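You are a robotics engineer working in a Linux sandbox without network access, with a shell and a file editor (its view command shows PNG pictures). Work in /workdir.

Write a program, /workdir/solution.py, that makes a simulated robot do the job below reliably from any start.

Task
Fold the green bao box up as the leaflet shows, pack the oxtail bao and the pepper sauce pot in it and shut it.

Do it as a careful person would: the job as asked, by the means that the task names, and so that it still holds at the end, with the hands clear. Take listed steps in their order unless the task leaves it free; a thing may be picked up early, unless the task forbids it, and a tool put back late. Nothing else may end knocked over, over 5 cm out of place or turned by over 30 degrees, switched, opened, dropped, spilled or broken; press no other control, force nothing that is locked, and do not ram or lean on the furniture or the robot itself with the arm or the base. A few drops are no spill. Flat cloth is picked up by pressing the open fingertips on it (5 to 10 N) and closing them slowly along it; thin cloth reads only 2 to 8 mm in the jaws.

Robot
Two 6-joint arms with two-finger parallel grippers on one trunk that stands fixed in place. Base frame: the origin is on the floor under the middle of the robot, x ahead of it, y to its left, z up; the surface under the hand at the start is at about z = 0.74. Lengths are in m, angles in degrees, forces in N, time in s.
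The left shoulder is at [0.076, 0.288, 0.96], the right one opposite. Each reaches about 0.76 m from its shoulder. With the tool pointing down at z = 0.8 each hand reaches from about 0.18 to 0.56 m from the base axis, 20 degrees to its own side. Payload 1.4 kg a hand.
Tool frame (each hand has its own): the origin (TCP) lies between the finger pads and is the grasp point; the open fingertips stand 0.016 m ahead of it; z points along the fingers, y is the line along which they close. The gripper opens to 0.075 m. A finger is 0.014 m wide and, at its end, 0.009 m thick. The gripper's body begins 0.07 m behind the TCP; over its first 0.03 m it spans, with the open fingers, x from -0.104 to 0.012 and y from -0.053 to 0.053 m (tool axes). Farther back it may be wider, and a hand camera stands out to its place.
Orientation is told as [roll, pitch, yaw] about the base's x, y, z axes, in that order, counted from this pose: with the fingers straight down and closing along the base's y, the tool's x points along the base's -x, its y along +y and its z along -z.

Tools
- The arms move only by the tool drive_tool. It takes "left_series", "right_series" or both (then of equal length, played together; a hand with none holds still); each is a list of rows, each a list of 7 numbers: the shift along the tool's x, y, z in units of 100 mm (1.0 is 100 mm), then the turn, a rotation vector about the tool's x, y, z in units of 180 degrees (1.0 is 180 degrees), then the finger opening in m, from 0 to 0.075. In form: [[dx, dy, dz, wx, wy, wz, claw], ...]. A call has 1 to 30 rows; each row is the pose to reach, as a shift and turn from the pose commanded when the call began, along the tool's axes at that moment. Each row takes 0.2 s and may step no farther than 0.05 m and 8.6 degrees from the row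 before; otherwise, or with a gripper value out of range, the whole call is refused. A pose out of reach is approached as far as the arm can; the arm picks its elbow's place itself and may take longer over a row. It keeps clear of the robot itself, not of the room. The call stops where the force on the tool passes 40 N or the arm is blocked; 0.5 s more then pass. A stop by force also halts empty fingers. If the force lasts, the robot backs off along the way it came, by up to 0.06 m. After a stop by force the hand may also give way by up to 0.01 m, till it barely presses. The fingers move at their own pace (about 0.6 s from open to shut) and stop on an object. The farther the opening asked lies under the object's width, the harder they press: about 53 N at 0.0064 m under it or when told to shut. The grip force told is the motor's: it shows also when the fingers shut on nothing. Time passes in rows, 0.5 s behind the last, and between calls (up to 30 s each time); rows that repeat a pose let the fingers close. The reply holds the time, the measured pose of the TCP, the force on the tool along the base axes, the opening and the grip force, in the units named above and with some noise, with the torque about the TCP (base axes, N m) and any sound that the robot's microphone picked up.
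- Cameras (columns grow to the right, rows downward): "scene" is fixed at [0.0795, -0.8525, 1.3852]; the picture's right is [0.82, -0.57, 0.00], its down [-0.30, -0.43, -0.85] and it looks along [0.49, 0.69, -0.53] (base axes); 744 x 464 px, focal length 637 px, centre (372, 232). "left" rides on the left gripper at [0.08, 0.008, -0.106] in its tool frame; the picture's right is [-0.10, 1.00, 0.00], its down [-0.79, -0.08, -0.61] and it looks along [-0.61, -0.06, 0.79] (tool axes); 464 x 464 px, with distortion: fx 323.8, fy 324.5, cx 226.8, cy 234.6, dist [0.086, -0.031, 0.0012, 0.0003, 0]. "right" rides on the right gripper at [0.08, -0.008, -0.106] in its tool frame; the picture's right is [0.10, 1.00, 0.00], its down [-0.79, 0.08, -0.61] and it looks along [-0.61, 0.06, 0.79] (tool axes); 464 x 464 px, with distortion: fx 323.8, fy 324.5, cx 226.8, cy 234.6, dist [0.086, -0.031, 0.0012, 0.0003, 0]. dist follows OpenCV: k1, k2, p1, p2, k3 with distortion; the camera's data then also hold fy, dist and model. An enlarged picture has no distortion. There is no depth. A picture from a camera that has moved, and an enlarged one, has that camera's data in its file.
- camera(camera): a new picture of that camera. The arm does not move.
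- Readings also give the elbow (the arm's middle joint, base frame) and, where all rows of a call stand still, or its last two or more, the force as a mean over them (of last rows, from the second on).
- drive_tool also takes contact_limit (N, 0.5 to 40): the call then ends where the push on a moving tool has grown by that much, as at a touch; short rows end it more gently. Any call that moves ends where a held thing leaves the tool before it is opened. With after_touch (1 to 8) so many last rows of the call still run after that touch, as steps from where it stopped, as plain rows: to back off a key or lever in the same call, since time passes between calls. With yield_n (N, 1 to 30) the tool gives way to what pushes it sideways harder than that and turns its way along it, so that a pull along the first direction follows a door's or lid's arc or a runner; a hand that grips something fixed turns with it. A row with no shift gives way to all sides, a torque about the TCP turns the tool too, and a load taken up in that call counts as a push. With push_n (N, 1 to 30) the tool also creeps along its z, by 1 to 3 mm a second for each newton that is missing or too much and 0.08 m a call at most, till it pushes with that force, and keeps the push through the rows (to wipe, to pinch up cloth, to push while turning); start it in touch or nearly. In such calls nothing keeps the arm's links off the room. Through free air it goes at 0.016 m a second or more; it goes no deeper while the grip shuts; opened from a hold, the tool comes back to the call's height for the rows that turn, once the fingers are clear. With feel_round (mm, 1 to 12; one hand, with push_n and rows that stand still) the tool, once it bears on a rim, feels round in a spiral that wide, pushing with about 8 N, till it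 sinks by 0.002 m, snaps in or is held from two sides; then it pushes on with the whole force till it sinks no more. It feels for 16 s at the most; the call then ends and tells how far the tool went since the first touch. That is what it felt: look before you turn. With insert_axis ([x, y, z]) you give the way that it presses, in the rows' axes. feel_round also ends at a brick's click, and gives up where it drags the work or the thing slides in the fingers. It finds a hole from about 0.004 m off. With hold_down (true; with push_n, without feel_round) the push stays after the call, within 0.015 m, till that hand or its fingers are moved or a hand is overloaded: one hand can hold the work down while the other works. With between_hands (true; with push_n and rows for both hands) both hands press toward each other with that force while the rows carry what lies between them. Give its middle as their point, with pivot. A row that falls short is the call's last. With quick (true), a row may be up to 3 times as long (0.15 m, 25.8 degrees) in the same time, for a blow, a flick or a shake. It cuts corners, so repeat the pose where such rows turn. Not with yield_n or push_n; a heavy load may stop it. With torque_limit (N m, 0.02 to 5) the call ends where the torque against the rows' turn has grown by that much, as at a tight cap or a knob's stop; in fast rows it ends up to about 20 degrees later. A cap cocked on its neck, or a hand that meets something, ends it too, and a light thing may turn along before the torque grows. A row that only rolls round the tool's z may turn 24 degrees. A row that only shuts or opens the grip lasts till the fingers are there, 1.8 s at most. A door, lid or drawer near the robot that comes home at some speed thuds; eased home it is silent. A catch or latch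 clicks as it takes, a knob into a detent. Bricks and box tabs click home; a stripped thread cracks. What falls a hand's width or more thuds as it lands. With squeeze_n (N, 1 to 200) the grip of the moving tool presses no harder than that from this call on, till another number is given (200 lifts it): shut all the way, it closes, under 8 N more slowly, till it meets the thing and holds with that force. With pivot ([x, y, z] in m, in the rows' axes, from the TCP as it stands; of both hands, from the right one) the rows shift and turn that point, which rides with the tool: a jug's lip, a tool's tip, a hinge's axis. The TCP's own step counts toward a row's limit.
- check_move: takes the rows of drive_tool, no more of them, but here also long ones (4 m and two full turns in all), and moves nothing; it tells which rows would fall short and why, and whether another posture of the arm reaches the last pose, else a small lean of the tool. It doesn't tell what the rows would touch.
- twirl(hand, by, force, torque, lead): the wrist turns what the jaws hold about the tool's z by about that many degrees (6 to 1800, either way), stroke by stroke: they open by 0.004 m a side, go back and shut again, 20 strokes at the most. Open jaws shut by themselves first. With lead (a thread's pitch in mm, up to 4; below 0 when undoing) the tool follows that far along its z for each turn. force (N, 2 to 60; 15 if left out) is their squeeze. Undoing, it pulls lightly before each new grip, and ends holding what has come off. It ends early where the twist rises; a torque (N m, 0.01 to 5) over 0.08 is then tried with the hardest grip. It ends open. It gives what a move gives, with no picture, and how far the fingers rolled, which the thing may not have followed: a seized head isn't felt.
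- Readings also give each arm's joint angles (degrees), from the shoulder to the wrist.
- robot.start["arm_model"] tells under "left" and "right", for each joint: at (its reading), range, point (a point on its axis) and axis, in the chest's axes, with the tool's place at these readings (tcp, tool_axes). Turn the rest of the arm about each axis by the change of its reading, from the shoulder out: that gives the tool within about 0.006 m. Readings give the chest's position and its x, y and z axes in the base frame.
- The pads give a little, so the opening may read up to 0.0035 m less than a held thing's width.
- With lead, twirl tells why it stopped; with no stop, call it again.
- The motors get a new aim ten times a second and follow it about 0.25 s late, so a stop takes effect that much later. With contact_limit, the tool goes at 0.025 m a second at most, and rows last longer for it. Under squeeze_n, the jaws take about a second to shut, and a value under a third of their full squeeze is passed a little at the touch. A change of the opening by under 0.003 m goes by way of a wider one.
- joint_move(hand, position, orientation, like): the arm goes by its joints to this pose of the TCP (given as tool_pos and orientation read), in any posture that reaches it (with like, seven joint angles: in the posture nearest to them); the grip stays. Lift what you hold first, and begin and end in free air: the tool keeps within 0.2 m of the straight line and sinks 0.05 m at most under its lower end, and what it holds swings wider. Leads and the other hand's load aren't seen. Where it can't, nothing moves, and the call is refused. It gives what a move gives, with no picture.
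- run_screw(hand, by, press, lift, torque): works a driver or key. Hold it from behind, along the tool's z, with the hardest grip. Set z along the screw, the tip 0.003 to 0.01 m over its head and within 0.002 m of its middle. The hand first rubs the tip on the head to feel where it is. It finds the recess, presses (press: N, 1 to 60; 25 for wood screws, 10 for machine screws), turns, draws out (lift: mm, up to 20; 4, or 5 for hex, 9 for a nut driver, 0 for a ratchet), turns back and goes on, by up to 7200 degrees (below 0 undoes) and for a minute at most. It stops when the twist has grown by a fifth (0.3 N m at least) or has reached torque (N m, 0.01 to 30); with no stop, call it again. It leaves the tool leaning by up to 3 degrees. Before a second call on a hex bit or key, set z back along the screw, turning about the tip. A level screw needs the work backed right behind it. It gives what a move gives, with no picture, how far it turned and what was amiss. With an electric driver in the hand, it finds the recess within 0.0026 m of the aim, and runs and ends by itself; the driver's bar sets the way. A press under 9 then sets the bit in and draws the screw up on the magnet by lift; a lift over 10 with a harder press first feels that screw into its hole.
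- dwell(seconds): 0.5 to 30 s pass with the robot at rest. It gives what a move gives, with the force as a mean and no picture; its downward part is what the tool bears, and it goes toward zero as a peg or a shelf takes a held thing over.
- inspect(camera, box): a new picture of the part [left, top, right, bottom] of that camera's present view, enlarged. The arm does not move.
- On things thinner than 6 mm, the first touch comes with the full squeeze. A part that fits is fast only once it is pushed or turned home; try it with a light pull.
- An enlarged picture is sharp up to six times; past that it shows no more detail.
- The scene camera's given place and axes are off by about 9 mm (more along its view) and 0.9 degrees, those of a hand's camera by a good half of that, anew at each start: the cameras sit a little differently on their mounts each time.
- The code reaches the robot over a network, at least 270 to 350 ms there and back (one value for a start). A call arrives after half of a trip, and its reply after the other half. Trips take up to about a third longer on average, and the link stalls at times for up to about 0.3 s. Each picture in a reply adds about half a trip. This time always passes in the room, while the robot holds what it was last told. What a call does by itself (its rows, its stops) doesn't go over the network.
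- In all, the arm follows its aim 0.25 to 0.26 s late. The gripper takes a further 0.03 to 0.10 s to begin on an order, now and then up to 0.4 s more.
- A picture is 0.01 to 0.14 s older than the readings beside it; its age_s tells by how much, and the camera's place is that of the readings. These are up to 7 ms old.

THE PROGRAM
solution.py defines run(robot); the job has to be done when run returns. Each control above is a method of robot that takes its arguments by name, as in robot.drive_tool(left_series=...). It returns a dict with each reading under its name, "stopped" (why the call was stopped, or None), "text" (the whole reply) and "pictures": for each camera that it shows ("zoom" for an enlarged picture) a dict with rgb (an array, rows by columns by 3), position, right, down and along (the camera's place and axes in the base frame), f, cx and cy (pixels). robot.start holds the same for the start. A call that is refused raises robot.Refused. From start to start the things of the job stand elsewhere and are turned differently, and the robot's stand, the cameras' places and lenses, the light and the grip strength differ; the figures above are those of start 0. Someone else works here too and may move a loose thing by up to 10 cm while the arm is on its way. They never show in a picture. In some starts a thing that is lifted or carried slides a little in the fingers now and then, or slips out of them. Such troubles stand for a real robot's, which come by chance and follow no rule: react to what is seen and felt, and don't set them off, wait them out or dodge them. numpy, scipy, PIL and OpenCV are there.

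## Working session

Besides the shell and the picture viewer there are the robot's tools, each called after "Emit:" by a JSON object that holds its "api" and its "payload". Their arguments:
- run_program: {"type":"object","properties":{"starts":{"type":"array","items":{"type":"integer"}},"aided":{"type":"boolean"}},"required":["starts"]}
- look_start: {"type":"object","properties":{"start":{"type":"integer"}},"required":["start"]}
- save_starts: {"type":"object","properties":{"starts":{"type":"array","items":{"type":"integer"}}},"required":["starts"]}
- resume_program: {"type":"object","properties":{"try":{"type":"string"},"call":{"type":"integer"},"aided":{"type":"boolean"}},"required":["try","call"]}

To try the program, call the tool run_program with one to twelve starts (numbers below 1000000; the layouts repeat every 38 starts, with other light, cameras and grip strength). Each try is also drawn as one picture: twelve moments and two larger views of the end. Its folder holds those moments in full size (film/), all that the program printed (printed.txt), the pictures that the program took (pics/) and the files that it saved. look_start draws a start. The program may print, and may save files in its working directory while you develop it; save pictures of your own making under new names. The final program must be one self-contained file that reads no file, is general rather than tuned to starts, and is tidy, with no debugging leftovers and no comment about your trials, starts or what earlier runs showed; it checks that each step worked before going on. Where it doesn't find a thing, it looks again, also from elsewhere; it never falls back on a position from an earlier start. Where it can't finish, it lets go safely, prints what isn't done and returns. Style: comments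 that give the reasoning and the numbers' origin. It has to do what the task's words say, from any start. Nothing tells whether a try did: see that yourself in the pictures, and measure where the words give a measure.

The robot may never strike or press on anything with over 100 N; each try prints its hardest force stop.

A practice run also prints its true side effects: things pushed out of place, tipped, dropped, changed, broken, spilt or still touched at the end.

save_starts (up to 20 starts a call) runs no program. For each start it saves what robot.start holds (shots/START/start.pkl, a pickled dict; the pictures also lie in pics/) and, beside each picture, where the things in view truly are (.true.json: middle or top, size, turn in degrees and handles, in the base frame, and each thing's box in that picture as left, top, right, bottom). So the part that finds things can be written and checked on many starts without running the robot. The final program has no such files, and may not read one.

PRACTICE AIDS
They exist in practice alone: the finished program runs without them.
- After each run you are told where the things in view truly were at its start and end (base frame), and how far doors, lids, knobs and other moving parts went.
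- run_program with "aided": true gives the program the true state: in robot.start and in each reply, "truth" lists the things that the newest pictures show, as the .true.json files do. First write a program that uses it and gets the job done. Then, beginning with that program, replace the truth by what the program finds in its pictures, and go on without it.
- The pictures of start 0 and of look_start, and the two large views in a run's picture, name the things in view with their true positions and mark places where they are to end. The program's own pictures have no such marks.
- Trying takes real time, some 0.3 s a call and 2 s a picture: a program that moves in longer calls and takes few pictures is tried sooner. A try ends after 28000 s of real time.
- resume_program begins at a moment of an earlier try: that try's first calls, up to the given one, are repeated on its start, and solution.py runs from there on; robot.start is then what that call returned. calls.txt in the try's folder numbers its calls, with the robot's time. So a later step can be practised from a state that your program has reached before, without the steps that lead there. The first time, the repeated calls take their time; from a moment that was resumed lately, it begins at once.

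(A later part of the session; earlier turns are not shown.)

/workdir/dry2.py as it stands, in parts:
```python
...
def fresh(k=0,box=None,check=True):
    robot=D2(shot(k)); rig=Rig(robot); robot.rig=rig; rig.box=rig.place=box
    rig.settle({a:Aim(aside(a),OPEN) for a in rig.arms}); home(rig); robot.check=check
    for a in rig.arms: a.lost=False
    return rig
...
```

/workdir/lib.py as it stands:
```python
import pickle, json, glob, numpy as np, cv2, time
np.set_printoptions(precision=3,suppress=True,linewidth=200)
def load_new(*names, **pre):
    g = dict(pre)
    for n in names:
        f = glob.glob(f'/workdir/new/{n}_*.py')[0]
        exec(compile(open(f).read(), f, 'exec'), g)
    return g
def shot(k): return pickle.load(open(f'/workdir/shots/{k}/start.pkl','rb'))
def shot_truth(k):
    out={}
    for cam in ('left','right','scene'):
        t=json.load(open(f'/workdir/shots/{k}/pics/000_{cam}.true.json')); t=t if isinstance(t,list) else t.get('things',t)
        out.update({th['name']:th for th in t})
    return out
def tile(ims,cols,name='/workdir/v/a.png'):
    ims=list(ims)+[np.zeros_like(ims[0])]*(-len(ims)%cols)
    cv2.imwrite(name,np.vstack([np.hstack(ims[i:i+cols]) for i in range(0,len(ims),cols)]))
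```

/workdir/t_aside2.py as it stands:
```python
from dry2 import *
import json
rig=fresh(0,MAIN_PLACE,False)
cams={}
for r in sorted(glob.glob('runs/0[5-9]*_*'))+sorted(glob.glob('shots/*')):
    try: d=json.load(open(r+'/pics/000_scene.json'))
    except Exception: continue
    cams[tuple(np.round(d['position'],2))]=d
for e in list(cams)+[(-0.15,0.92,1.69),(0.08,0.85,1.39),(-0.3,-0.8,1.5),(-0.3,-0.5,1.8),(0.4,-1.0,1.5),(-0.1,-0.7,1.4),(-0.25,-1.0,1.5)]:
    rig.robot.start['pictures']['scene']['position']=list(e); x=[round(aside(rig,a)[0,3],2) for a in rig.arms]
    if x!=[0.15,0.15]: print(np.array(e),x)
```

```bash
cd /workdir && diff -r new_084 new; cat mk.py
```

```text
diff -r new_084/d_arm.py new/d_arm.py
156c156
<         self.scene_play = 0.015            # in radians, until it is calibrated
---
>         self.scene_known = False           # whether that has been measured
255c255
<         return View(picture, self.scene_fix @ told_camera(picture), self.hulls(), self.scene_play)
---
>         return View(picture, self.scene_fix @ told_camera(picture), self.hulls(), 0.0007)
diff -r new_084/f_survey.py new/f_survey.py
10,11c10,21
< def aside(arm):
<     return hand_at(arm, (0.15, arm.sign * 0.53, TABLE + 0.19), (-30, 0, 0))
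---
> def aside(rig, arm):
>     """A pose out at the arm's side: farther back only if the arm would else be in the scene camera's way."""
>     middle = corners(np.linspace(0.25, 0.65, 7), np.linspace(-0.2, 0.25, 7), [TABLE])
>     sights = np.linspace(middle, rig.robot.start["pictures"]["scene"]["position"], 60)
> 
>     def hidden(T):
>         joints = np.r_[arm.forward(arm.inverse(T, arm.zero))[1], [T[:3, 3]]]
>         links = np.linspace(joints[:-1], joints[1:], 8).reshape(-1, 3)
>         return max(np.mean(cKDTree(links).query(sights)[0].min(0) < 0.07), 0.15)
> 
>     return min((hand_at(arm, (x, arm.sign * y, TABLE + 0.19), (yaw, 0, 0))
>                 for x, y, yaw in ((0.15, 0.53, -30), (0.0, 0.53, -70), (-0.08, 0.5, -90))), key=hidden)
99c109
<             rig.swing({arm: aside(arm)})
---
>             rig.swing({arm: aside(rig, arm)})
124c134
<     rig.swing({arm: aside(arm)})
---
>     rig.swing({arm: aside(rig, arm)})
130c140
<     rig.swing({arm: aside(arm) for arm in rig.arms})
---
>     rig.swing({arm: aside(rig, arm) for arm in rig.arms})
149c159
<                 rig.scene_fix, rig.scene_play = rig.box @ after, 0.0007
---
>                 rig.scene_fix, rig.scene_known = rig.box @ after, True
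diff -r new_084/g_track.py new/g_track.py
196c196,198
<     views = [rig.look(arm, 0.003) for arm in free] + [rig.look_down(points)]
---
>     views = [rig.look(arm, 0.003) for arm in free]
>     if rig.scene_known:        # as told, it is centimetres off at the table and would only mislead
>         views.append(rig.look_down(points))
203c205,207
<         box, folds, quality = track(views + [rig.look_down()], box, rig.seen, rig.folds)
---
>         if rig.scene_known:
>             views.append(rig.look_down())
>         box, folds, quality = track(views, box, rig.seen, rig.folds)
diff -r new_084/m_run.py new/m_run.py
50a51,52
>     rig.folds.update(lid=0, tuck=0)       # no step has bent them yet, and the looks so far hardly showed them
>     see(rig)
"""mk.py [dev extra.py ...]: new/?_*.py (+ dev files) -> solution.py"""
import sys, glob
parts=[open(f).read().strip() for f in sorted(glob.glob('/workdir/new/?_*.py'))]+[open(f'/workdir/dev/{n}.py').read().strip() for n in sys.argv[1:]]
src='\n\n\n'.join(parts)+'\n'
compile(src,'solution.py','exec'); open('/workdir/solution.py','w').write(src); print(src.count('\n'),'lines')
```

```bash
cd /workdir && sed -i 's/Aim(aside(a),OPEN)/Aim(aside(rig,a),OPEN)/' dry2.py && grep -n "aside(" *.py new/*.py dev/*.py | grep -v "^solution" | cut -c1-170; time python3 t_aside2.py
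```

```text
dry2.py:48:    rig.settle({a:Aim(aside(rig,a),OPEN) for a in rig.arms}); home(rig); robot.check=check
t_aside2.py:10:    rig.robot.start['pictures']['scene']['position']=list(e); x=[round(aside(rig,a)[0,3],2) for a in rig.arms]
new/f_survey.py:10:def aside(rig, arm):
new/f_survey.py:109:            rig.swing({arm: aside(rig, arm)})
new/f_survey.py:134:    rig.swing({arm: aside(rig, arm)})
new/f_survey.py:140:    rig.swing({arm: aside(rig, arm) for arm in rig.arms})
#1 {'right trunk': '-112 body[-0.06 -0.54  1.  ]'} 
#2 {'right trunk': '-103 camera[-0.05 -0.44  1.07]'} home:48
[ 0.07 -1.1   1.59] [np.float64(0.15), np.float64(0.0)]
[-0.15 -0.92  1.69] [np.float64(0.15), np.float64(-0.08)]
[ 0.17 -0.72  1.43] [np.float64(0.15), np.float64(0.0)]
[ 0.08 -0.85  1.39] [np.float64(0.15), np.float64(0.0)]
[-0.15  0.92  1.69] [np.float64(-0.08), np.float64(0.15)]
[0.08 0.85 1.39] [np.float64(0.0), np.float64(0.15)]
[-0.3 -0.5  1.8] [np.float64(0.15), np.float64(0.0)]
[-0.1 -0.7  1.4] [np.float64(0.15), np.float64(-0.08)]
[-0.25 -1.    1.5 ] [np.float64(0.15), np.float64(-0.08)]
real	0m2.690s
user	0m2.778s
sys	0m0.088s
```

```bash
cd /workdir && cat new/a_base.py new/b_model.py new/c_view.py
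```

```text
"""Fold the bao box as its leaflet shows, pack the bao and the sauce pot, and shut the lid.

The card springs back to about 0.55 of the angle that it was folded to, so every crease is folded
far past the right angle. The arms read their own place only to some degrees, so they are first
calibrated on the flat blank. After each step a model of the blank is fitted to the pictures, and
the step is repeated where the fit shows that it did not take.
"""
import re
from itertools import product

import cv2
import numpy as np
from scipy.optimize import least_squares
from scipy.spatial import cKDTree
from scipy.spatial.transform import Rotation

TABLE = 0.74
UP = np.array([0, 0, 1.0])
DOWN = np.diag([-1.0, 1.0, -1.0])       # a tool's axes at orientation [0, 0, 0]


class Failure(Exception):
    """A step could not be done; the text says which."""


class Stopped(Failure):
    """A move ended early or missed what it was to take; the step may be tried again."""


# ---------------------------------------------------------------- poses (4 x 4, m and degrees)

def rot(vec):
    """Rotation matrix of a rotation vector in radians."""
    return cv2.Rodrigues(np.asarray(vec, float).reshape(3, 1))[0]


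def rotvec(R):
    return Rotation.from_matrix(R).as_rotvec()


def rx(deg):
    return rot([np.radians(deg), 0, 0])


def ry(deg):
    return rot([0, np.radians(deg), 0])


def rz(deg):
    return rot([0, 0, np.radians(deg)])


def pose(R=None, p=(0, 0, 0)):
    T = np.eye(4)
    if R is not None:
        T[:3, :3] = R
    T[:3, 3] = p
    return T


def inv(T):
    return pose(T[:3, :3].T, -T[:3, :3].T @ T[:3, 3])


def apply(T, P):
    return np.asarray(P, float) @ T[:3, :3].T + T[:3, 3]


def about(point, vec):
    """The motion that turns by a rotation vector about an axis through a point."""
    R = rot(vec)
    return pose(R, np.asarray(point) - R @ point)


def blend(A, B, share):
    R = rot(share * rotvec(B[:3, :3] @ A[:3, :3].T)) @ A[:3, :3]
    return pose(R, (1 - share) * A[:3, 3] + share * B[:3, 3])


def gap(A, B):
    """Distance and angle between two poses."""
    return (np.linalg.norm(A[:3, 3] - B[:3, 3]),
            np.degrees(np.linalg.norm(rotvec(A[:3, :3] @ B[:3, :3].T))))


def heading(T):
    return np.degrees(np.arctan2(T[1, 0], T[0, 0]))


def unit(v):
    v = np.asarray(v, float)
    return v / np.linalg.norm(v)


def corners(xs, ys, zs):
    return np.array([[x, y, z] for x in xs for y in ys for z in zs], float)


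def steps(a, b, size=9):
    return np.linspace(a, b, int(np.ceil(abs(b - a) / size)) + 1)


def keyed(keys, x):
    """The row of a table that belongs to x, by its first column."""
    keys = np.array(keys, float)
    return [np.interp(x, keys[:, 0], column) for column in keys[:, 1:].T]
# ---------------------------------------------------------------- the blank
# The box's frame: origin in the middle of the floor, x toward the lid, y to the left, z up from the
# card's mid-plane. The sizes (mm) were measured on a rectified picture of the flat blank.

CARD = 0.0016
SIDES = ("left", "right")


def blank_panels():
    """name -> (parent, a point of its crease, the axis that folds it up, its outline)."""
    def whole(half):
        return half + [(x, -y) for x, y in reversed(half)]

    notch = [(-111.3, 0.1), (-112.8, 5.5), (-116.8, 9.5), (-122.3, 11)]
    tuck = [(232.4, 78.2), (271.8, 78.2), (280.2, 76.6), (287.3, 71.8), (292.1, 64.7), (293.8, 56.3)]
    ear = [(58.5, 88.6), (58.5, 136), (62.5, 139.8), (105.3, 139.8), (119.3, 115), (121, 88.6)]
    wing = [(125, 82.5), (126.2, 91.5), (129.8, 101.5), (136.2, 111.3), (145.2, 121), (156.8, 130.9),
            (170.5, 140.8), (206.3, 140.8), (227.5, 82.5)]
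    outer = [(-56.6, 90.7), (-56.6, 157.7), (56.6, 157.7), (56.6, 90.7)]
    top = [(-53.5, 157.7), (-53.4, 162.5), (53.4, 162.5), (53.5, 157.7)]
    inner = [(-53.4, 162.5), (-50.6, 227.4), (50.6, 227.4), (53.4, 162.5)]
    panels = {"floor": (None, (0, 0), (0, 1), whole([(-56, 90.7), (56, 90.7)])),
              "front": ("floor", (-56, 0), (0, 1), whole(notch + [(-122.3, 88.6), (-56, 88.6)])),
              "back": ("floor", (56, 0), (0, -1), whole([(56, 88.6), (122.9, 88.6)])),
              "lid": ("back", (122.9, 0), (0, -1), whole([(122.9, 82.5), (232.4, 82.5)])),
              "tuck": ("lid", (232.4, 0), (0, -1), whole(tuck))}
    for side, s in zip(SIDES, (1, -1)):
        for name, parent, outline in (
                ("front ear", "front", [(-x, y) for x, y in ear]), ("back ear", "back", ear),
                ("outer", "floor", outer), ("top", side + " outer", top), ("inner", side + " top", inner),
                ("wing", "lid", wing)):
            panels[side + " " + name] = (
                parent, (0, s * outline[0][1]), (s, 0), [(x, s * y) for x, y in outline])
    return {name: (parent, np.r_[point, 0] / 1000, np.r_[axis, 0.0],
                   np.c_[outline, np.zeros(len(outline))] / 1000)
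            for name, (parent, point, axis, outline) in panels.items()}


PANELS = blank_panels()
NAMES = list(PANELS)
CREASES = NAMES[1:]          # a crease is named after the panel that it carries


def panel_frames(folds):
    """Where each panel's flat coordinates go, in the box's frame, at these crease angles."""
    frames = {}
    for name, (parent, point, axis, _) in PANELS.items():
        frames[name] = np.eye(4) if parent is None else (
            frames[parent] @ about(point, axis * np.radians(folds.get(name, 0.0))))
    return frames


def lying(x, y, turn):
    """The pose of a box whose floor lies on the table."""
    return pose(rz(turn), (x, y, TABLE + CARD / 2))


def blank_raster():
    """The flat blank in cells of 1 mm about the floor's middle: each cell's panel, or -1."""
    raster = np.full((641, 641), -1, np.int16)
    for number, name in enumerate(NAMES):
        cells = np.round((PANELS[name][3][:, 1::-1] * 1000 + 320) * 16).astype(np.int32)
        cv2.fillPoly(raster, [cells], number, shift=4)
    return raster


RASTER = blank_raster()


def panel_at(P):
    cells = np.clip(np.nan_to_num(P[..., :2]) * 1000 + 320.5, 0, 640).astype(int)
    return RASTER[cells[..., 0], cells[..., 1]]


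class Rims:
    """Points about 4 mm apart along the panels' edges, flat; a crease counts once."""

    def __init__(self):
        panel, point, along = [], [], []
        for number, name in enumerate(NAMES):
            outline = PANELS[name][3]
            if cv2.contourArea(outline[:, :2].astype(np.float32), True) < 0:
                outline = outline[::-1]
            for a, b in zip(outline, np.roll(outline, -1, 0)):
                count = max(1, round(np.linalg.norm(b - a) / 0.004))
                panel += [number] * count
                point += [a + (b - a) * (k + 0.5) / count for k in range(count)]
                along += [(b - a) / count] * count
        panel, point, along = np.array(panel), np.array(point), np.array(along)
        out = np.cross(along, UP) / np.linalg.norm(along, axis=1)[:, None]
        beyond = panel_at(point + 0.002 * out)
        parent = np.array([NAMES.index(PANELS[name][0] or name) for name in NAMES])
        keep = (beyond != parent[panel]) & (beyond != panel)
        self.panel, self.point, self.along, self.out = panel[keep], point[keep], along[keep], out[keep]
        self.crease = np.where((beyond > 0) & (parent[beyond] == panel), beyond, 0)[keep]
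        self.outline = panel_at(self.point + 0.005 * self.out) < 0


RIMS = Rims()
# ---------------------------------------------------------------- pictures

def grown(mask, pixels):
    return cv2.dilate(mask.astype(np.uint8), np.ones((2 * pixels + 1,) * 2, np.uint8)) > 0


def sample(image, uv, outside=0.0):
    uv = np.asarray(uv, np.float32)
    return cv2.remap(image.astype(np.float32, copy=False), uv[..., 0], uv[..., 1], cv2.INTER_LINEAR,
                     borderMode=cv2.BORDER_CONSTANT, borderValue=(outside,) * 3)


def told_camera(picture):
    axes = np.array([picture[key] for key in ("right", "down", "along")]).T
    return pose(Rotation.from_matrix(axes).as_matrix(), picture["position"])


class View:
    """A picture freed of lens distortion, its camera's true pose, and what the robot hides in it."""

    def __init__(self, picture, camera, hulls=(), play=0.005):
        self.camera = camera
        self.play = play             # by how many radians the camera may look past its pose
        self.f = np.array([picture["f"], picture.get("fy", picture["f"])])
        self.centre = np.array([picture["cx"], picture["cy"]]) - 0.5      # pixel centres at whole numbers
        lens = np.array([[self.f[0], 0, self.centre[0]], [0, self.f[1], self.centre[1]], [0, 0, 1]])
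        distortion = np.array(picture.get("dist", np.zeros(5)), float)
        self.rgb = cv2.undistort(picture["rgb"].astype(np.float32), lens, distortion)
        self.light = self.rgb.mean(2)
        self.green = self.rgb[..., 1] - 0.5 * (self.rgb[..., 0] + self.rgb[..., 2])
        # Green lies 0.3 to 0.6 of the brightness over red and blue on the card, 0.06 at most on grey.
        red, green, blue = cv2.split(cv2.GaussianBlur(self.rgb, (0, 0), 0.8))
        self.card = (green - np.maximum(red, blue) > 0.09 * green + 2) & (self.light > 0)
        robot = np.zeros(self.light.shape, np.uint8)
        for hull in hulls:
            if apply(inv(camera), hull)[:, 2].min() > 0.02:
                cv2.fillConvexPoly(robot, cv2.convexHull(self.pixels(hull).astype(np.int32)), 1)
        border = cv2.undistort(np.ones_like(self.light), lens, distortion) < 0.99
        self.blocked = grown((grown(robot, max(8, int(0.008 * self.f[0]))) & ~self.card) | border, 2)

    def pixels(self, P, camera=None):
        """Where points of the base frame show."""
        Q = apply(inv(self.camera if camera is None else camera), P)
        return np.clip(Q[..., :2] / np.maximum(Q[..., 2:], 1e-3), -9, 9) * self.f + self.centre

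    def from_above(self, image, height, low, high, cell):
        """An image laid onto a level plane (rows along x, columns along y), and where it is known."""
        xs, ys = (np.arange(a, b, cell) for a, b in zip(low, high))
        uv = self.pixels(np.stack(np.meshgrid(xs, ys, [TABLE + height], indexing="ij"), -1)[:, :, 0])
        return sample(image, uv), sample(self.blocked, uv, 1.0) < 0.5


def find_blank(view, turns):
    """The pose of the flat blank that best covers the green in a view, and the share that agrees."""
    cell, low = 0.005, np.array([-0.15, -0.75])
    card, known = view.from_above(view.card, 0, low, (1.0, 0.85), cell)
    evidence = ((2 * card - 1) * known).astype(np.float32)
    grid = np.stack(np.meshgrid(*[np.arange(-64, 65) * cell] * 2, [0], indexing="ij"), -1)[:, :, 0]
    best = (-np.inf,)
    for turn in turns:
        shape = panel_at(grid @ rz(turn)) >= 0
        template = (2.0 * shape - grown(shape, 5)).astype(np.float32)
        _, score, _, (column, row) = cv2.minMaxLoc(cv2.matchTemplate(evidence, template, cv2.TM_CCORR))
        if score > best[0]:
            shown = (np.abs(template) * known[row:row + 129, column:column + 129]).sum()
            best = (score, lying(*(low + (np.array([row, column]) + 64) * cell), turn),
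                    score / max(shown, 0.5 * np.abs(template).sum()))
    return best[1:]


def find_edges(view, uv, normals, reach, strength):
    """Search along normals for the strongest edge: its offset in pixels, and its strength."""
    offsets = np.arange(-reach - 1, reach + 1.01, 0.5)
    line = uv[:, None] + normals[:, None] * offsets[:, None]
    found = np.where(sample(view.blocked, line, 1.0) > 0, 0, strength(line))
    peak = np.argmax((found * (1 - 0.4 * (offsets / reach) ** 2))[:, 2:-2], 1) + 2
    near = peak[:, None] + np.arange(-2, 3)
    values = np.take_along_axis(found, near, 1)
    weights = np.maximum(values - 0.6 * values[:, 2:3], 0) + 1e-9
    return (weights * offsets[near]).sum(1) / weights.sum(1), values[:, 2]


def image_normals(uv, ahead):
    along = ahead - uv
    length = np.linalg.norm(along, axis=1) + 1e-9
    return along[:, ::-1] * [1, -1] / length[:, None], length


def fit_camera(view, box):
    """Set a view's camera to the pose from which the flat blank's outline fits; gives the points that do."""
    points = apply(box, RIMS.point[RIMS.outline] + UP * CARD / 2)
    ahead, out = (points + 0.2 * v[RIMS.outline] @ box[:3, :3].T for v in (RIMS.along, 0.004 * RIMS.out))
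    first, x = view.camera, np.zeros(6)
    for reach in (22, 12, 6, 3, 3):
        uv = view.pixels(points)
        normals = image_normals(uv, view.pixels(ahead))[0]
        normals *= np.sign((normals * (view.pixels(out) - uv)).sum(1))[:, None]
        offset, step = find_edges(view, uv, normals, reach, lambda line: (
            sample(view.green, line - normals[:, None]) - sample(view.green, line + normals[:, None])))
        good = step > 8
        wanted = (uv * normals).sum(1) + offset

        def misses(x):
            shown = view.pixels(points, first @ pose(rot(x[3:]), x[:3]))
            return np.r_[((shown * normals).sum(1) - wanted)[good], x / spread * reach * 0.2]

        spread = np.array([0.01] * 3 + [0.06] * 3)
        fit = least_squares(misses, x, loss="cauchy", f_scale=max(0.5, reach / 6), x_scale=spread)
        x = fit.x
        view.camera = first @ pose(rot(x[3:]), x[:3])
    return int((np.abs(fit.fun[:-6]) < 1).sum())


def find_item(view, item, low, high):
    """The item's pose, and how much of its oval shows an edge with the item's tint inside.

    The table may be lighter or darker than the item, so of the brightness only the edge's line counts.
    Slopes as gentle as a shadow's are taken out.
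    """
    cell = 0.0015
    logs, known = view.from_above(np.log(view.rgb + 15), item.height, low, high, cell)

    def slope(image, blur, wide, faint):       # as a complex number, of length 1 on a clear edge
        rows, columns = np.gradient(cv2.GaussianBlur(image, (0, 0), blur) - cv2.GaussianBlur(image, (0, 0), wide))
        return (rows + 1j * columns) / np.sqrt(rows ** 2 + columns ** 2 + faint ** 2) * ~grown(~known, 3)

    tint, light = 0.4 * slope(logs @ item.tint, 1.3, 6, 0.008), 0.6 * slope(logs.mean(2), 0.8, 3, 0.01) ** 2
    maps = [cv2.GaussianBlur(part.astype(np.float32), (0, 0), 0.8) for z in (tint, light) for part in (z.real, z.imag)]
    circle = np.exp(1j * np.linspace(0, 2 * np.pi, 96, endpoint=False))
    long, short = np.array(item.half_axes) / cell
    best = (-1, None)
    for turn in np.arange(0, 180, 180 if item.round else 4):
        turned = np.exp(1j * np.radians(turn))
        rim = (long * circle.real + 1j * short * circle.imag) * turned
        inward = -np.exp(1j * np.angle(short * circle.real + 1j * long * circle.imag)) * turned
        cells, score = tuple(np.round([rim.real + 30, rim.imag + 30]).astype(int)), 0
        for image, wanted in zip(maps, (inward.real, inward.imag, (inward ** 2).real, (inward ** 2).imag)):
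            kernel = np.zeros((61, 61), np.float32)
            np.add.at(kernel, cells, wanted / len(rim))
            score = score + cv2.filter2D(image, -1, kernel, borderType=cv2.BORDER_CONSTANT)
        _, top, _, (column, row) = cv2.minMaxLoc(score)
        if top > best[0]:
            best = top, pose(rz(turn), np.r_[np.array(low) + np.array([row, column]) * cell, TABLE])
    return best[1], best[0]
```

```bash
cd /workdir && cat new/d_arm.py new/e_hands.py
```

```text
# ---------------------------------------------------------------- the arms

TIP, THICK, HALF = 0.016, 0.009, 0.007     # a fingertip: ahead of the TCP, its thickness, half its width
OPEN = 0.075
FULL = 200                                 # the squeeze_n that lifts the limit on the grip
STIFFNESS = np.array([80, 80, 80, 12, 12, 10.0])                # N m per radian, from pressing on the table
FRICTION = np.radians([0.17, 0.33, 0.30, 0.20, 0.25, 0.25])     # how far a moving joint trails in free air
HAND = [corners((-0.104, 0.012), (-0.06, 0.06), (-0.09, -0.058)),          # the gripper's body,
        corners((-0.075, -0.013), (-0.031, 0.031), (-0.2, -0.09)),         # its motor
        corners((-0.02, 0.102), (-0.022, 0.022), (-0.128, -0.092))]        # and its camera
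BALL = 1.1 * np.r_[np.eye(3), -np.eye(3), corners(*[(-0.58, 0.58)] * 3)]


def read_pose(reply, side):
    R = Rotation.from_euler("xyz", reply[side + "_orientation"], degrees=True).as_matrix()
    return pose(R @ DOWN, reply[side + "_tool_pos"])


def row_to(T, grip, command):
    D = inv(command) @ T
    return np.r_[D[:3, 3] * 10, rotvec(D[:3, :3]) / np.pi, np.clip(grip, 0, OPEN)].tolist()


class Aim:
    """A true tool pose, with the opening and a force that the tool's point `at` is to exert there."""

    def __init__(self, target, grip=None, push=(0, 0, 0), at=(0, 0, TIP)):
        self.target, self.grip, self.push, self.at = target, grip, np.array(push, float), at


class Arm:
    """One arm: its kinematics, and how its true pose differs from the pose that it reads."""

    def __init__(self, start, side):
        model = start["arm_model"][side]
        self.side, self.sign = side, 1 if side == "left" else -1
        self.used = [i for i, (low, high) in enumerate(model["range"]) if high > low]
        chest = pose(np.array(start["chest axes"], float).T, start["chest position"])
        self.zero = np.radians(model["at"])[self.used]
        self.limits = np.radians(model["range"])[self.used]
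        self.points = apply(chest, np.array(model["point"])[self.used])
        self.axes = np.array([unit(chest[:3, :3] @ model["axis"][i]) for i in self.used])
        axes = Rotation.from_matrix(np.array(model["tool_axes"], float).T).as_matrix()
        self.tool = chest @ pose(axes, model["tcp"])
        self.mount = self.told_mount = inv(read_pose(start, side)) @ told_camera(start["pictures"][side])
        self.error = np.zeros((3, 6))      # of each joint: offset, give under load, play
        self.sag = np.zeros(6)             # what weight leaves between command and reading
        self.way = np.zeros(6)             # the way that each joint last went, from -1 to 1
        self.update(start)
        self.command, self.grip = self.read, min(self.width, OPEN)
        self.lost = False                  # after a stop the command is only roughly known

    def update(self, reply):
        self.read = read_pose(reply, self.side)
        self.q = np.radians(reply[self.side + "_joint angles"])[self.used]
        self.width = reply[self.side + "_grip_width"]
        self.force = np.linalg.norm(reply[self.side + "_force"])

    def forward(self, q):
        """The tool's pose, and each joint's point and axis, at joint angles q."""
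        R, t = np.eye(3), np.zeros(3)
        points, axes = np.empty((6, 3)), np.empty((6, 3))
        for j, (p, a, angle) in enumerate(zip(self.points, self.axes, q - self.zero)):
            points[j], axes[j] = R @ p + t, R @ a
            R = R @ rot(a * angle)
            t = points[j] - R @ p
        return pose(R, t) @ self.tool, points, axes

    def inverse(self, target, seed):
        q = np.array(seed, float)
        for _ in range(40):
            T, points, axes = self.forward(q)
            miss = np.r_[target[:3, 3] - T[:3, 3], rotvec(target[:3, :3] @ T[:3, :3].T)]
            if np.abs(miss).max() < 1e-4:
                break
            J = np.vstack([np.cross(axes, T[:3, 3] - points).T, axes.T])
            step = np.linalg.solve(J.T @ J + 1e-5 * np.eye(6), J.T @ miss)
            q += step * min(1.0, 0.4 / np.abs(step).max())
        astray = np.abs(q - np.clip(q, *self.limits.T)).max() > 0.2       # into a posture that the arm lacks
        return self.inverse(target, self.zero) if astray and seed is not self.zero else q

    def within_limits(self, q, at):
        """Joint angles near q that the arm can take: the point `at` stays, the tool leans instead."""
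        low, high = (self.limits + np.radians([2.5, -2.5])).T
        target = self.forward(q)[0]
        for _ in range(8 if ((q < low) | (q > high)).any() else 0):
            q = np.clip(q, low, high)
            free = (q > low) & (q < high)
            T, points, axes = self.forward(q)
            miss = np.r_[apply(target, at) - apply(T, at), 0.02 * rotvec(target[:3, :3] @ T[:3, :3].T)]
            J = np.vstack([np.cross(axes, apply(T, at) - points).T, 0.02 * axes.T]) * free
            q = q + np.linalg.solve(J.T @ J + 1e-6 * np.eye(6), J.T @ miss)
        return q

    def margin(self, target):
        """How many degrees the tightest joint has left at this pose; below 0 it is out of reach."""
        q = self.inverse(target, self.zero)
        if gap(self.forward(q)[0], target)[0] > 0.001:
            return -90.0
        return np.degrees(min((q - self.limits[:, 0]).min(), (self.limits[:, 1] - q).min()))

    def loads(self, q):
        """What each kind of joint error scales with: 1, gravity's torque, and its sign."""
        T, p, axes = self.forward(q)
        middles = np.array([p[1], (p[1] + p[2]) / 2, (p[2] + p[3]) / 2, (p[3] + p[4]) / 2, p[5],
                            apply(T, [-0.04, 0, -0.09])])
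        weights = np.outer([0, 1.4, 1.0, 0.45, 0.4, 0.7], -9.81 * UP)      # rough masses of the links
        moments = np.cumsum(np.cross(middles, weights)[::-1], 0)[::-1]
        torque = ((moments - np.cross(p, np.cumsum(weights[::-1], 0)[::-1])) * axes).sum(1)
        return np.array([np.ones(6), torque / 5, np.tanh(torque / 0.1)])

    def correction(self, q):
        """The motion that takes the pose as read to the true pose."""
        return self.forward(q + (self.error * self.loads(q)).sum(0))[0] @ inv(self.forward(q)[0])

    @property
    def pose(self):
        return self.correction(self.q) @ self.read

    def hulls(self):
        """Convex parts that cover the fingers, the gripper, its motor and camera, and the links."""
        half = self.width / 2
        parts = [np.r_[corners((-HALF, HALF), (s * half, s * (half + THICK)), [TIP]),
                       corners((-0.074, HALF), (s * half, s * (half + 0.022)), [-0.058])] for s in (1, -1)]
        T, joints = self.pose, self.forward(self.q)[1]
        chain = np.r_[joints[1:5], [apply(T, [-0.044, 0, -0.19])]]
        return [apply(T, part) for part in parts + HAND] + [
            np.r_[a + radius * BALL, b + radius * BALL]
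            for a, b, radius in zip(chain, chain[1:], (0.05, 0.075, 0.05, 0.045))]

    def commands(self, aims):
        """The (pose, opening) to command for each aim: soft joints need a lead to move and to push."""
        q, last, grip, result = self.inverse(self.read, self.q), self.pose, self.grip, []
        for aim in aims:
            for share in (0.75, 1.0):
                before = q
                for _ in range(2):
                    q = self.inverse(inv(self.correction(q)) @ blend(last, aim.target, share), q)
                self.way = np.clip(self.way + (q - before) / FRICTION, -1, 1)
            q = self.within_limits(q, aim.at)
            T, points, axes = self.forward(q)
            lead = np.cross(axes, apply(T, aim.at) - points) @ aim.push / STIFFNESS
            last, grip = aim.target, grip if aim.grip is None else aim.grip
            led = np.clip(q + lead + self.sag + self.way * FRICTION, *(self.limits + np.radians([1, -1])).T)
            result.append((self.forward(led)[0], grip))
        return result


class Rig:
    """Both arms, moved by true poses in the base frame, and what is known of the box."""

    def __init__(self, robot):
        self.robot = robot
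        self.left, self.right = self.arms = [Arm(robot.start, side) for side in SIDES]
        self.scene_fix = np.eye(4)         # the motion that takes the scene camera as told to its true pose
        self.scene_known = False           # whether that has been measured
        self.box = self.place = None       # where the box is, and where it belongs for the present step
        self.folds = dict.fromkeys(CREASES, 0.0)       # the creases' angles as the steps expect them
        self.seen = dict(self.folds)                   # and as they were last seen
        self.clicks = 0                                # of tabs going home
        self.locked = set()                            # the sides whose tabs have clicked

    def other(self, arm):
        return self.right if arm is self.left else self.left

    def note(self, reply):
        self.clicks += str(reply.get("heard", "")).count("click")
        for arm in self.arms:
            arm.update(reply)
        return reply

    def play(self, paths, step=0.03, hold=0, carrying=False, **options):
        """Run {arm: [(commanded pose, opening), ...]} in rows of `step` and 8 degrees at the most."""
        rows = [{arm: (arm.command, arm.grip) for arm in paths}]
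        for k in range(max(map(len, paths.values()))):
            last, aims = rows[-1], {arm: path[min(k, len(path) - 1)] for arm, path in paths.items()}
            spans = [np.array(gap(last[arm][0], aims[arm][0])) / [step, 8] for arm in paths]
            count = max(1, int(np.ceil(np.max(spans) - 1e-6)))
            rows += [{arm: (blend(last[arm][0], T, s), last[arm][1] + s * (grip - last[arm][1]))
                      for arm, (T, grip) in aims.items()} for s in np.arange(1, count + 1) / count]
        rows = rows[1:] + rows[-1:] * hold
        while rows:
            series = {arm.side + "_series": [row_to(*row[arm], arm.command) for row in rows[:30]] for arm in paths}
            reply = self.note(self.robot.drive_tool(**series, **options))
            why = reply["stopped"]
            stop = re.search(r"in row (\d+)", why or "")
            played = min(int(stop[1]) if stop else 30, len(rows))
            for arm in paths:
                arm.command, arm.grip = rows[played - 1][arm]
                arm.lost |= f"{arm.side} hand out of reach" in reply["text"]
            rows = rows[played:]
            if why:       # a stop makes the measured pose the commanded one, of both hands
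                resume = {arm: [(arm.command, arm.grip)] for arm in self.arms}
                for arm in self.arms:
                    arm.command, arm.lost = arm.read, True
                # Card that slides out from between the fingers ends a call too, and does no harm.
                if carrying or "left the tool" not in why:
                    raise Stopped(why)
                self.play(resume, carrying=True)

    def move(self, paths, **options):
        """Like play, with a true pose or an Aim, or a list of them, for each arm."""
        paths = {arm: path if isinstance(path, list) else [path] for arm, path in paths.items()}
        self.play({arm: arm.commands([p if isinstance(p, Aim) else Aim(p) for p in path])
                   for arm, path in paths.items()}, **options)

    def settle(self, paths, **options):
        """Move through free air, and learn from what the soft joints left short."""
        self.move(paths, hold=1, **options)
        for arm, path in paths.items():
            end = path[-1] if isinstance(path, list) else path
            target = end.target if isinstance(end, Aim) else end
            rest = arm.inverse(arm.read, arm.q) + arm.way * FRICTION
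            if arm.lost or gap(arm.pose, target)[0] > 0.015:
                arm.command, arm.lost = arm.forward(rest + arm.sag)[0], False
                self.move({arm: end}, hold=1)
            else:
                arm.sag += 0.3 * (np.clip(arm.inverse(arm.command, arm.q) - rest, -0.012, 0.012) - arm.sag)
            if gap(arm.pose, target)[0] > 0.02:
                raise Stopped("a pose was out of reach")

    def swing(self, targets):
        """A long way through free air, with open jaws: even in the joints, it meets none of their ends."""
        paths = {}
        for arm, target in targets.items():
            way = np.linspace(arm.q, arm.inverse(inv(arm.correction(arm.q)) @ target, arm.zero), 5)[1:-1]
            paths[arm] = [Aim(T, OPEN) for T in [arm.correction(q) @ arm.forward(q)[0] for q in way] + [target]]
        self.settle(paths, step=0.045, squeeze_n=FULL)

    def reaches(self, arm, poses):
        """Whether the robot itself leaves room for the hand to go through these poses."""
        rows = [row_to(inv(arm.correction(arm.q)) @ T, OPEN, arm.command) for T in poses]
        return "fall short" not in self.robot.check_move(**{arm.side + "_series": rows})["text"]

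    def hulls(self):
        return self.left.hulls() + self.right.hulls()

    def look(self, arm, play=0.005):
        """The view of a hand's camera."""
        picture = self.robot.camera(camera=arm.side)["pictures"][arm.side]
        arm.read = told_camera(picture) @ inv(arm.told_mount)
        return View(picture, arm.pose @ arm.mount, self.hulls(), play)

    def look_down(self, points=None):
        """The scene camera's view, enlarged on these points if they are given and in it."""
        whole = self.robot.start["pictures"]["scene"]
        if points is not None:
            Q = apply(inv(self.scene_fix @ told_camera(whole)), points)
            uv = Q[:, :2] / Q[:, 2:] * whole["f"] + [whole["cx"], whole["cy"]]
            low, high = (np.clip(v, 0, whole["rgb"].shape[1::-1]) for v in (uv.min(0) - 25, uv.max(0) + 25))
        if points is None or (high - low).min() < 60:
            picture = self.robot.camera(camera="scene")["pictures"]["scene"]
        else:
            picture = self.robot.inspect(camera="scene", box=np.r_[low, high].round().tolist())["pictures"]["zoom"]
        return View(picture, self.scene_fix @ told_camera(picture), self.hulls(), 0.0007)
# ---------------------------------------------------------------- hand poses
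# A hand's angles are (yaw, pitch, roll) as the right hand has them; the left one mirrors them. A pitch
# below 0 leans the hand toward its camera, which keeps the gripper's body off what lies ahead of it.

def hand_axes(arm, yaw, pitch, roll, lean=0.0):
    return ry(-lean) @ rz(-arm.sign * yaw) @ ry(pitch) @ rx(-arm.sign * roll) @ DOWN


def hand_at(arm, tip, angles):
    """The tool pose that puts the middle between the fingertips on a point."""
    R = hand_axes(arm, *angles)
    return pose(R, np.asarray(tip, float) - TIP * R[:, 2])


def touch(rig, arm, point, toward, angles, push=(0, 0, 0), width=0.0, finger=0):
    """The aim that puts a fingertip's foremost corner, seen along `toward`, on a point of the box's frame."""
    R = hand_axes(arm, *angles)
    middle = np.array([0, finger * (width + THICK) / 2, TIP])
    half = np.array([HALF, THICK / 2 if finger else THICK + width / 2, 0])
    at = middle + half * np.clip(R.T @ toward / 0.15, -1, 1)
    return Aim(rig.box @ pose(R, point - R @ at), width, rig.box[:3, :3] @ push, at)


def press(rig, arm, folds, name, point, angles, force=0.0, **more):
    """The aim that pushes on a point of a panel's outer face while the creases have these angles."""
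    frame = panel_frames(folds)[name]
    more.setdefault("push", force * frame[:3, 2])
    return touch(rig, arm, apply(frame, [*point, -CARD / 2]), frame[:3, 2], angles, **more)


def moved(rig, arm, aim, x, outward, z):
    """An aim shifted along the box's axes, without its push."""
    return Aim(pose(None, rig.box[:3, :3] @ [x, arm.sign * outward, z]) @ aim.target, aim.grip)


def beside(arm):
    """From here a hand reaches all its work in a straight line, and sees the box between its fingers."""
    return hand_at(arm, (0.39, arm.sign * 0.22, TABLE + 0.17), (90, -28, 0))


def is_home(arm):
    return gap(arm.pose, beside(arm))[0] < 0.015


def home(rig, *arms):
    away = [arm for arm in arms or rig.arms if not is_home(arm) or arm.grip < OPEN]
    if away:
        rig.settle({arm: [beside(arm)] + [Aim(beside(arm), OPEN)] * 2 for arm in away},
                   step=0.045, squeeze_n=FULL)


def retreat(rig, tries=3):
    """After a stop: take the load off, let go, and draw each hand back along its fingers and up."""
    try:
        for arm in rig.arms:
            if not is_home(arm):
                T, grip = arm.pose, min(arm.width + 0.015, OPEN)
                back = pose(None, 0.02 * UP - 0.06 * T[:3, 2]) @ T
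                high = pose(None, max(TABLE + 0.14 - back[2, 3], 0) * UP) @ back
                rig.move({arm: [Aim(T), Aim(T, grip), Aim(T), Aim(T), back, high]}, step=0.02, squeeze_n=FULL)
        home(rig)
    except Stopped:
        if tries == 1:
            raise
        retreat(rig, tries - 1)
```

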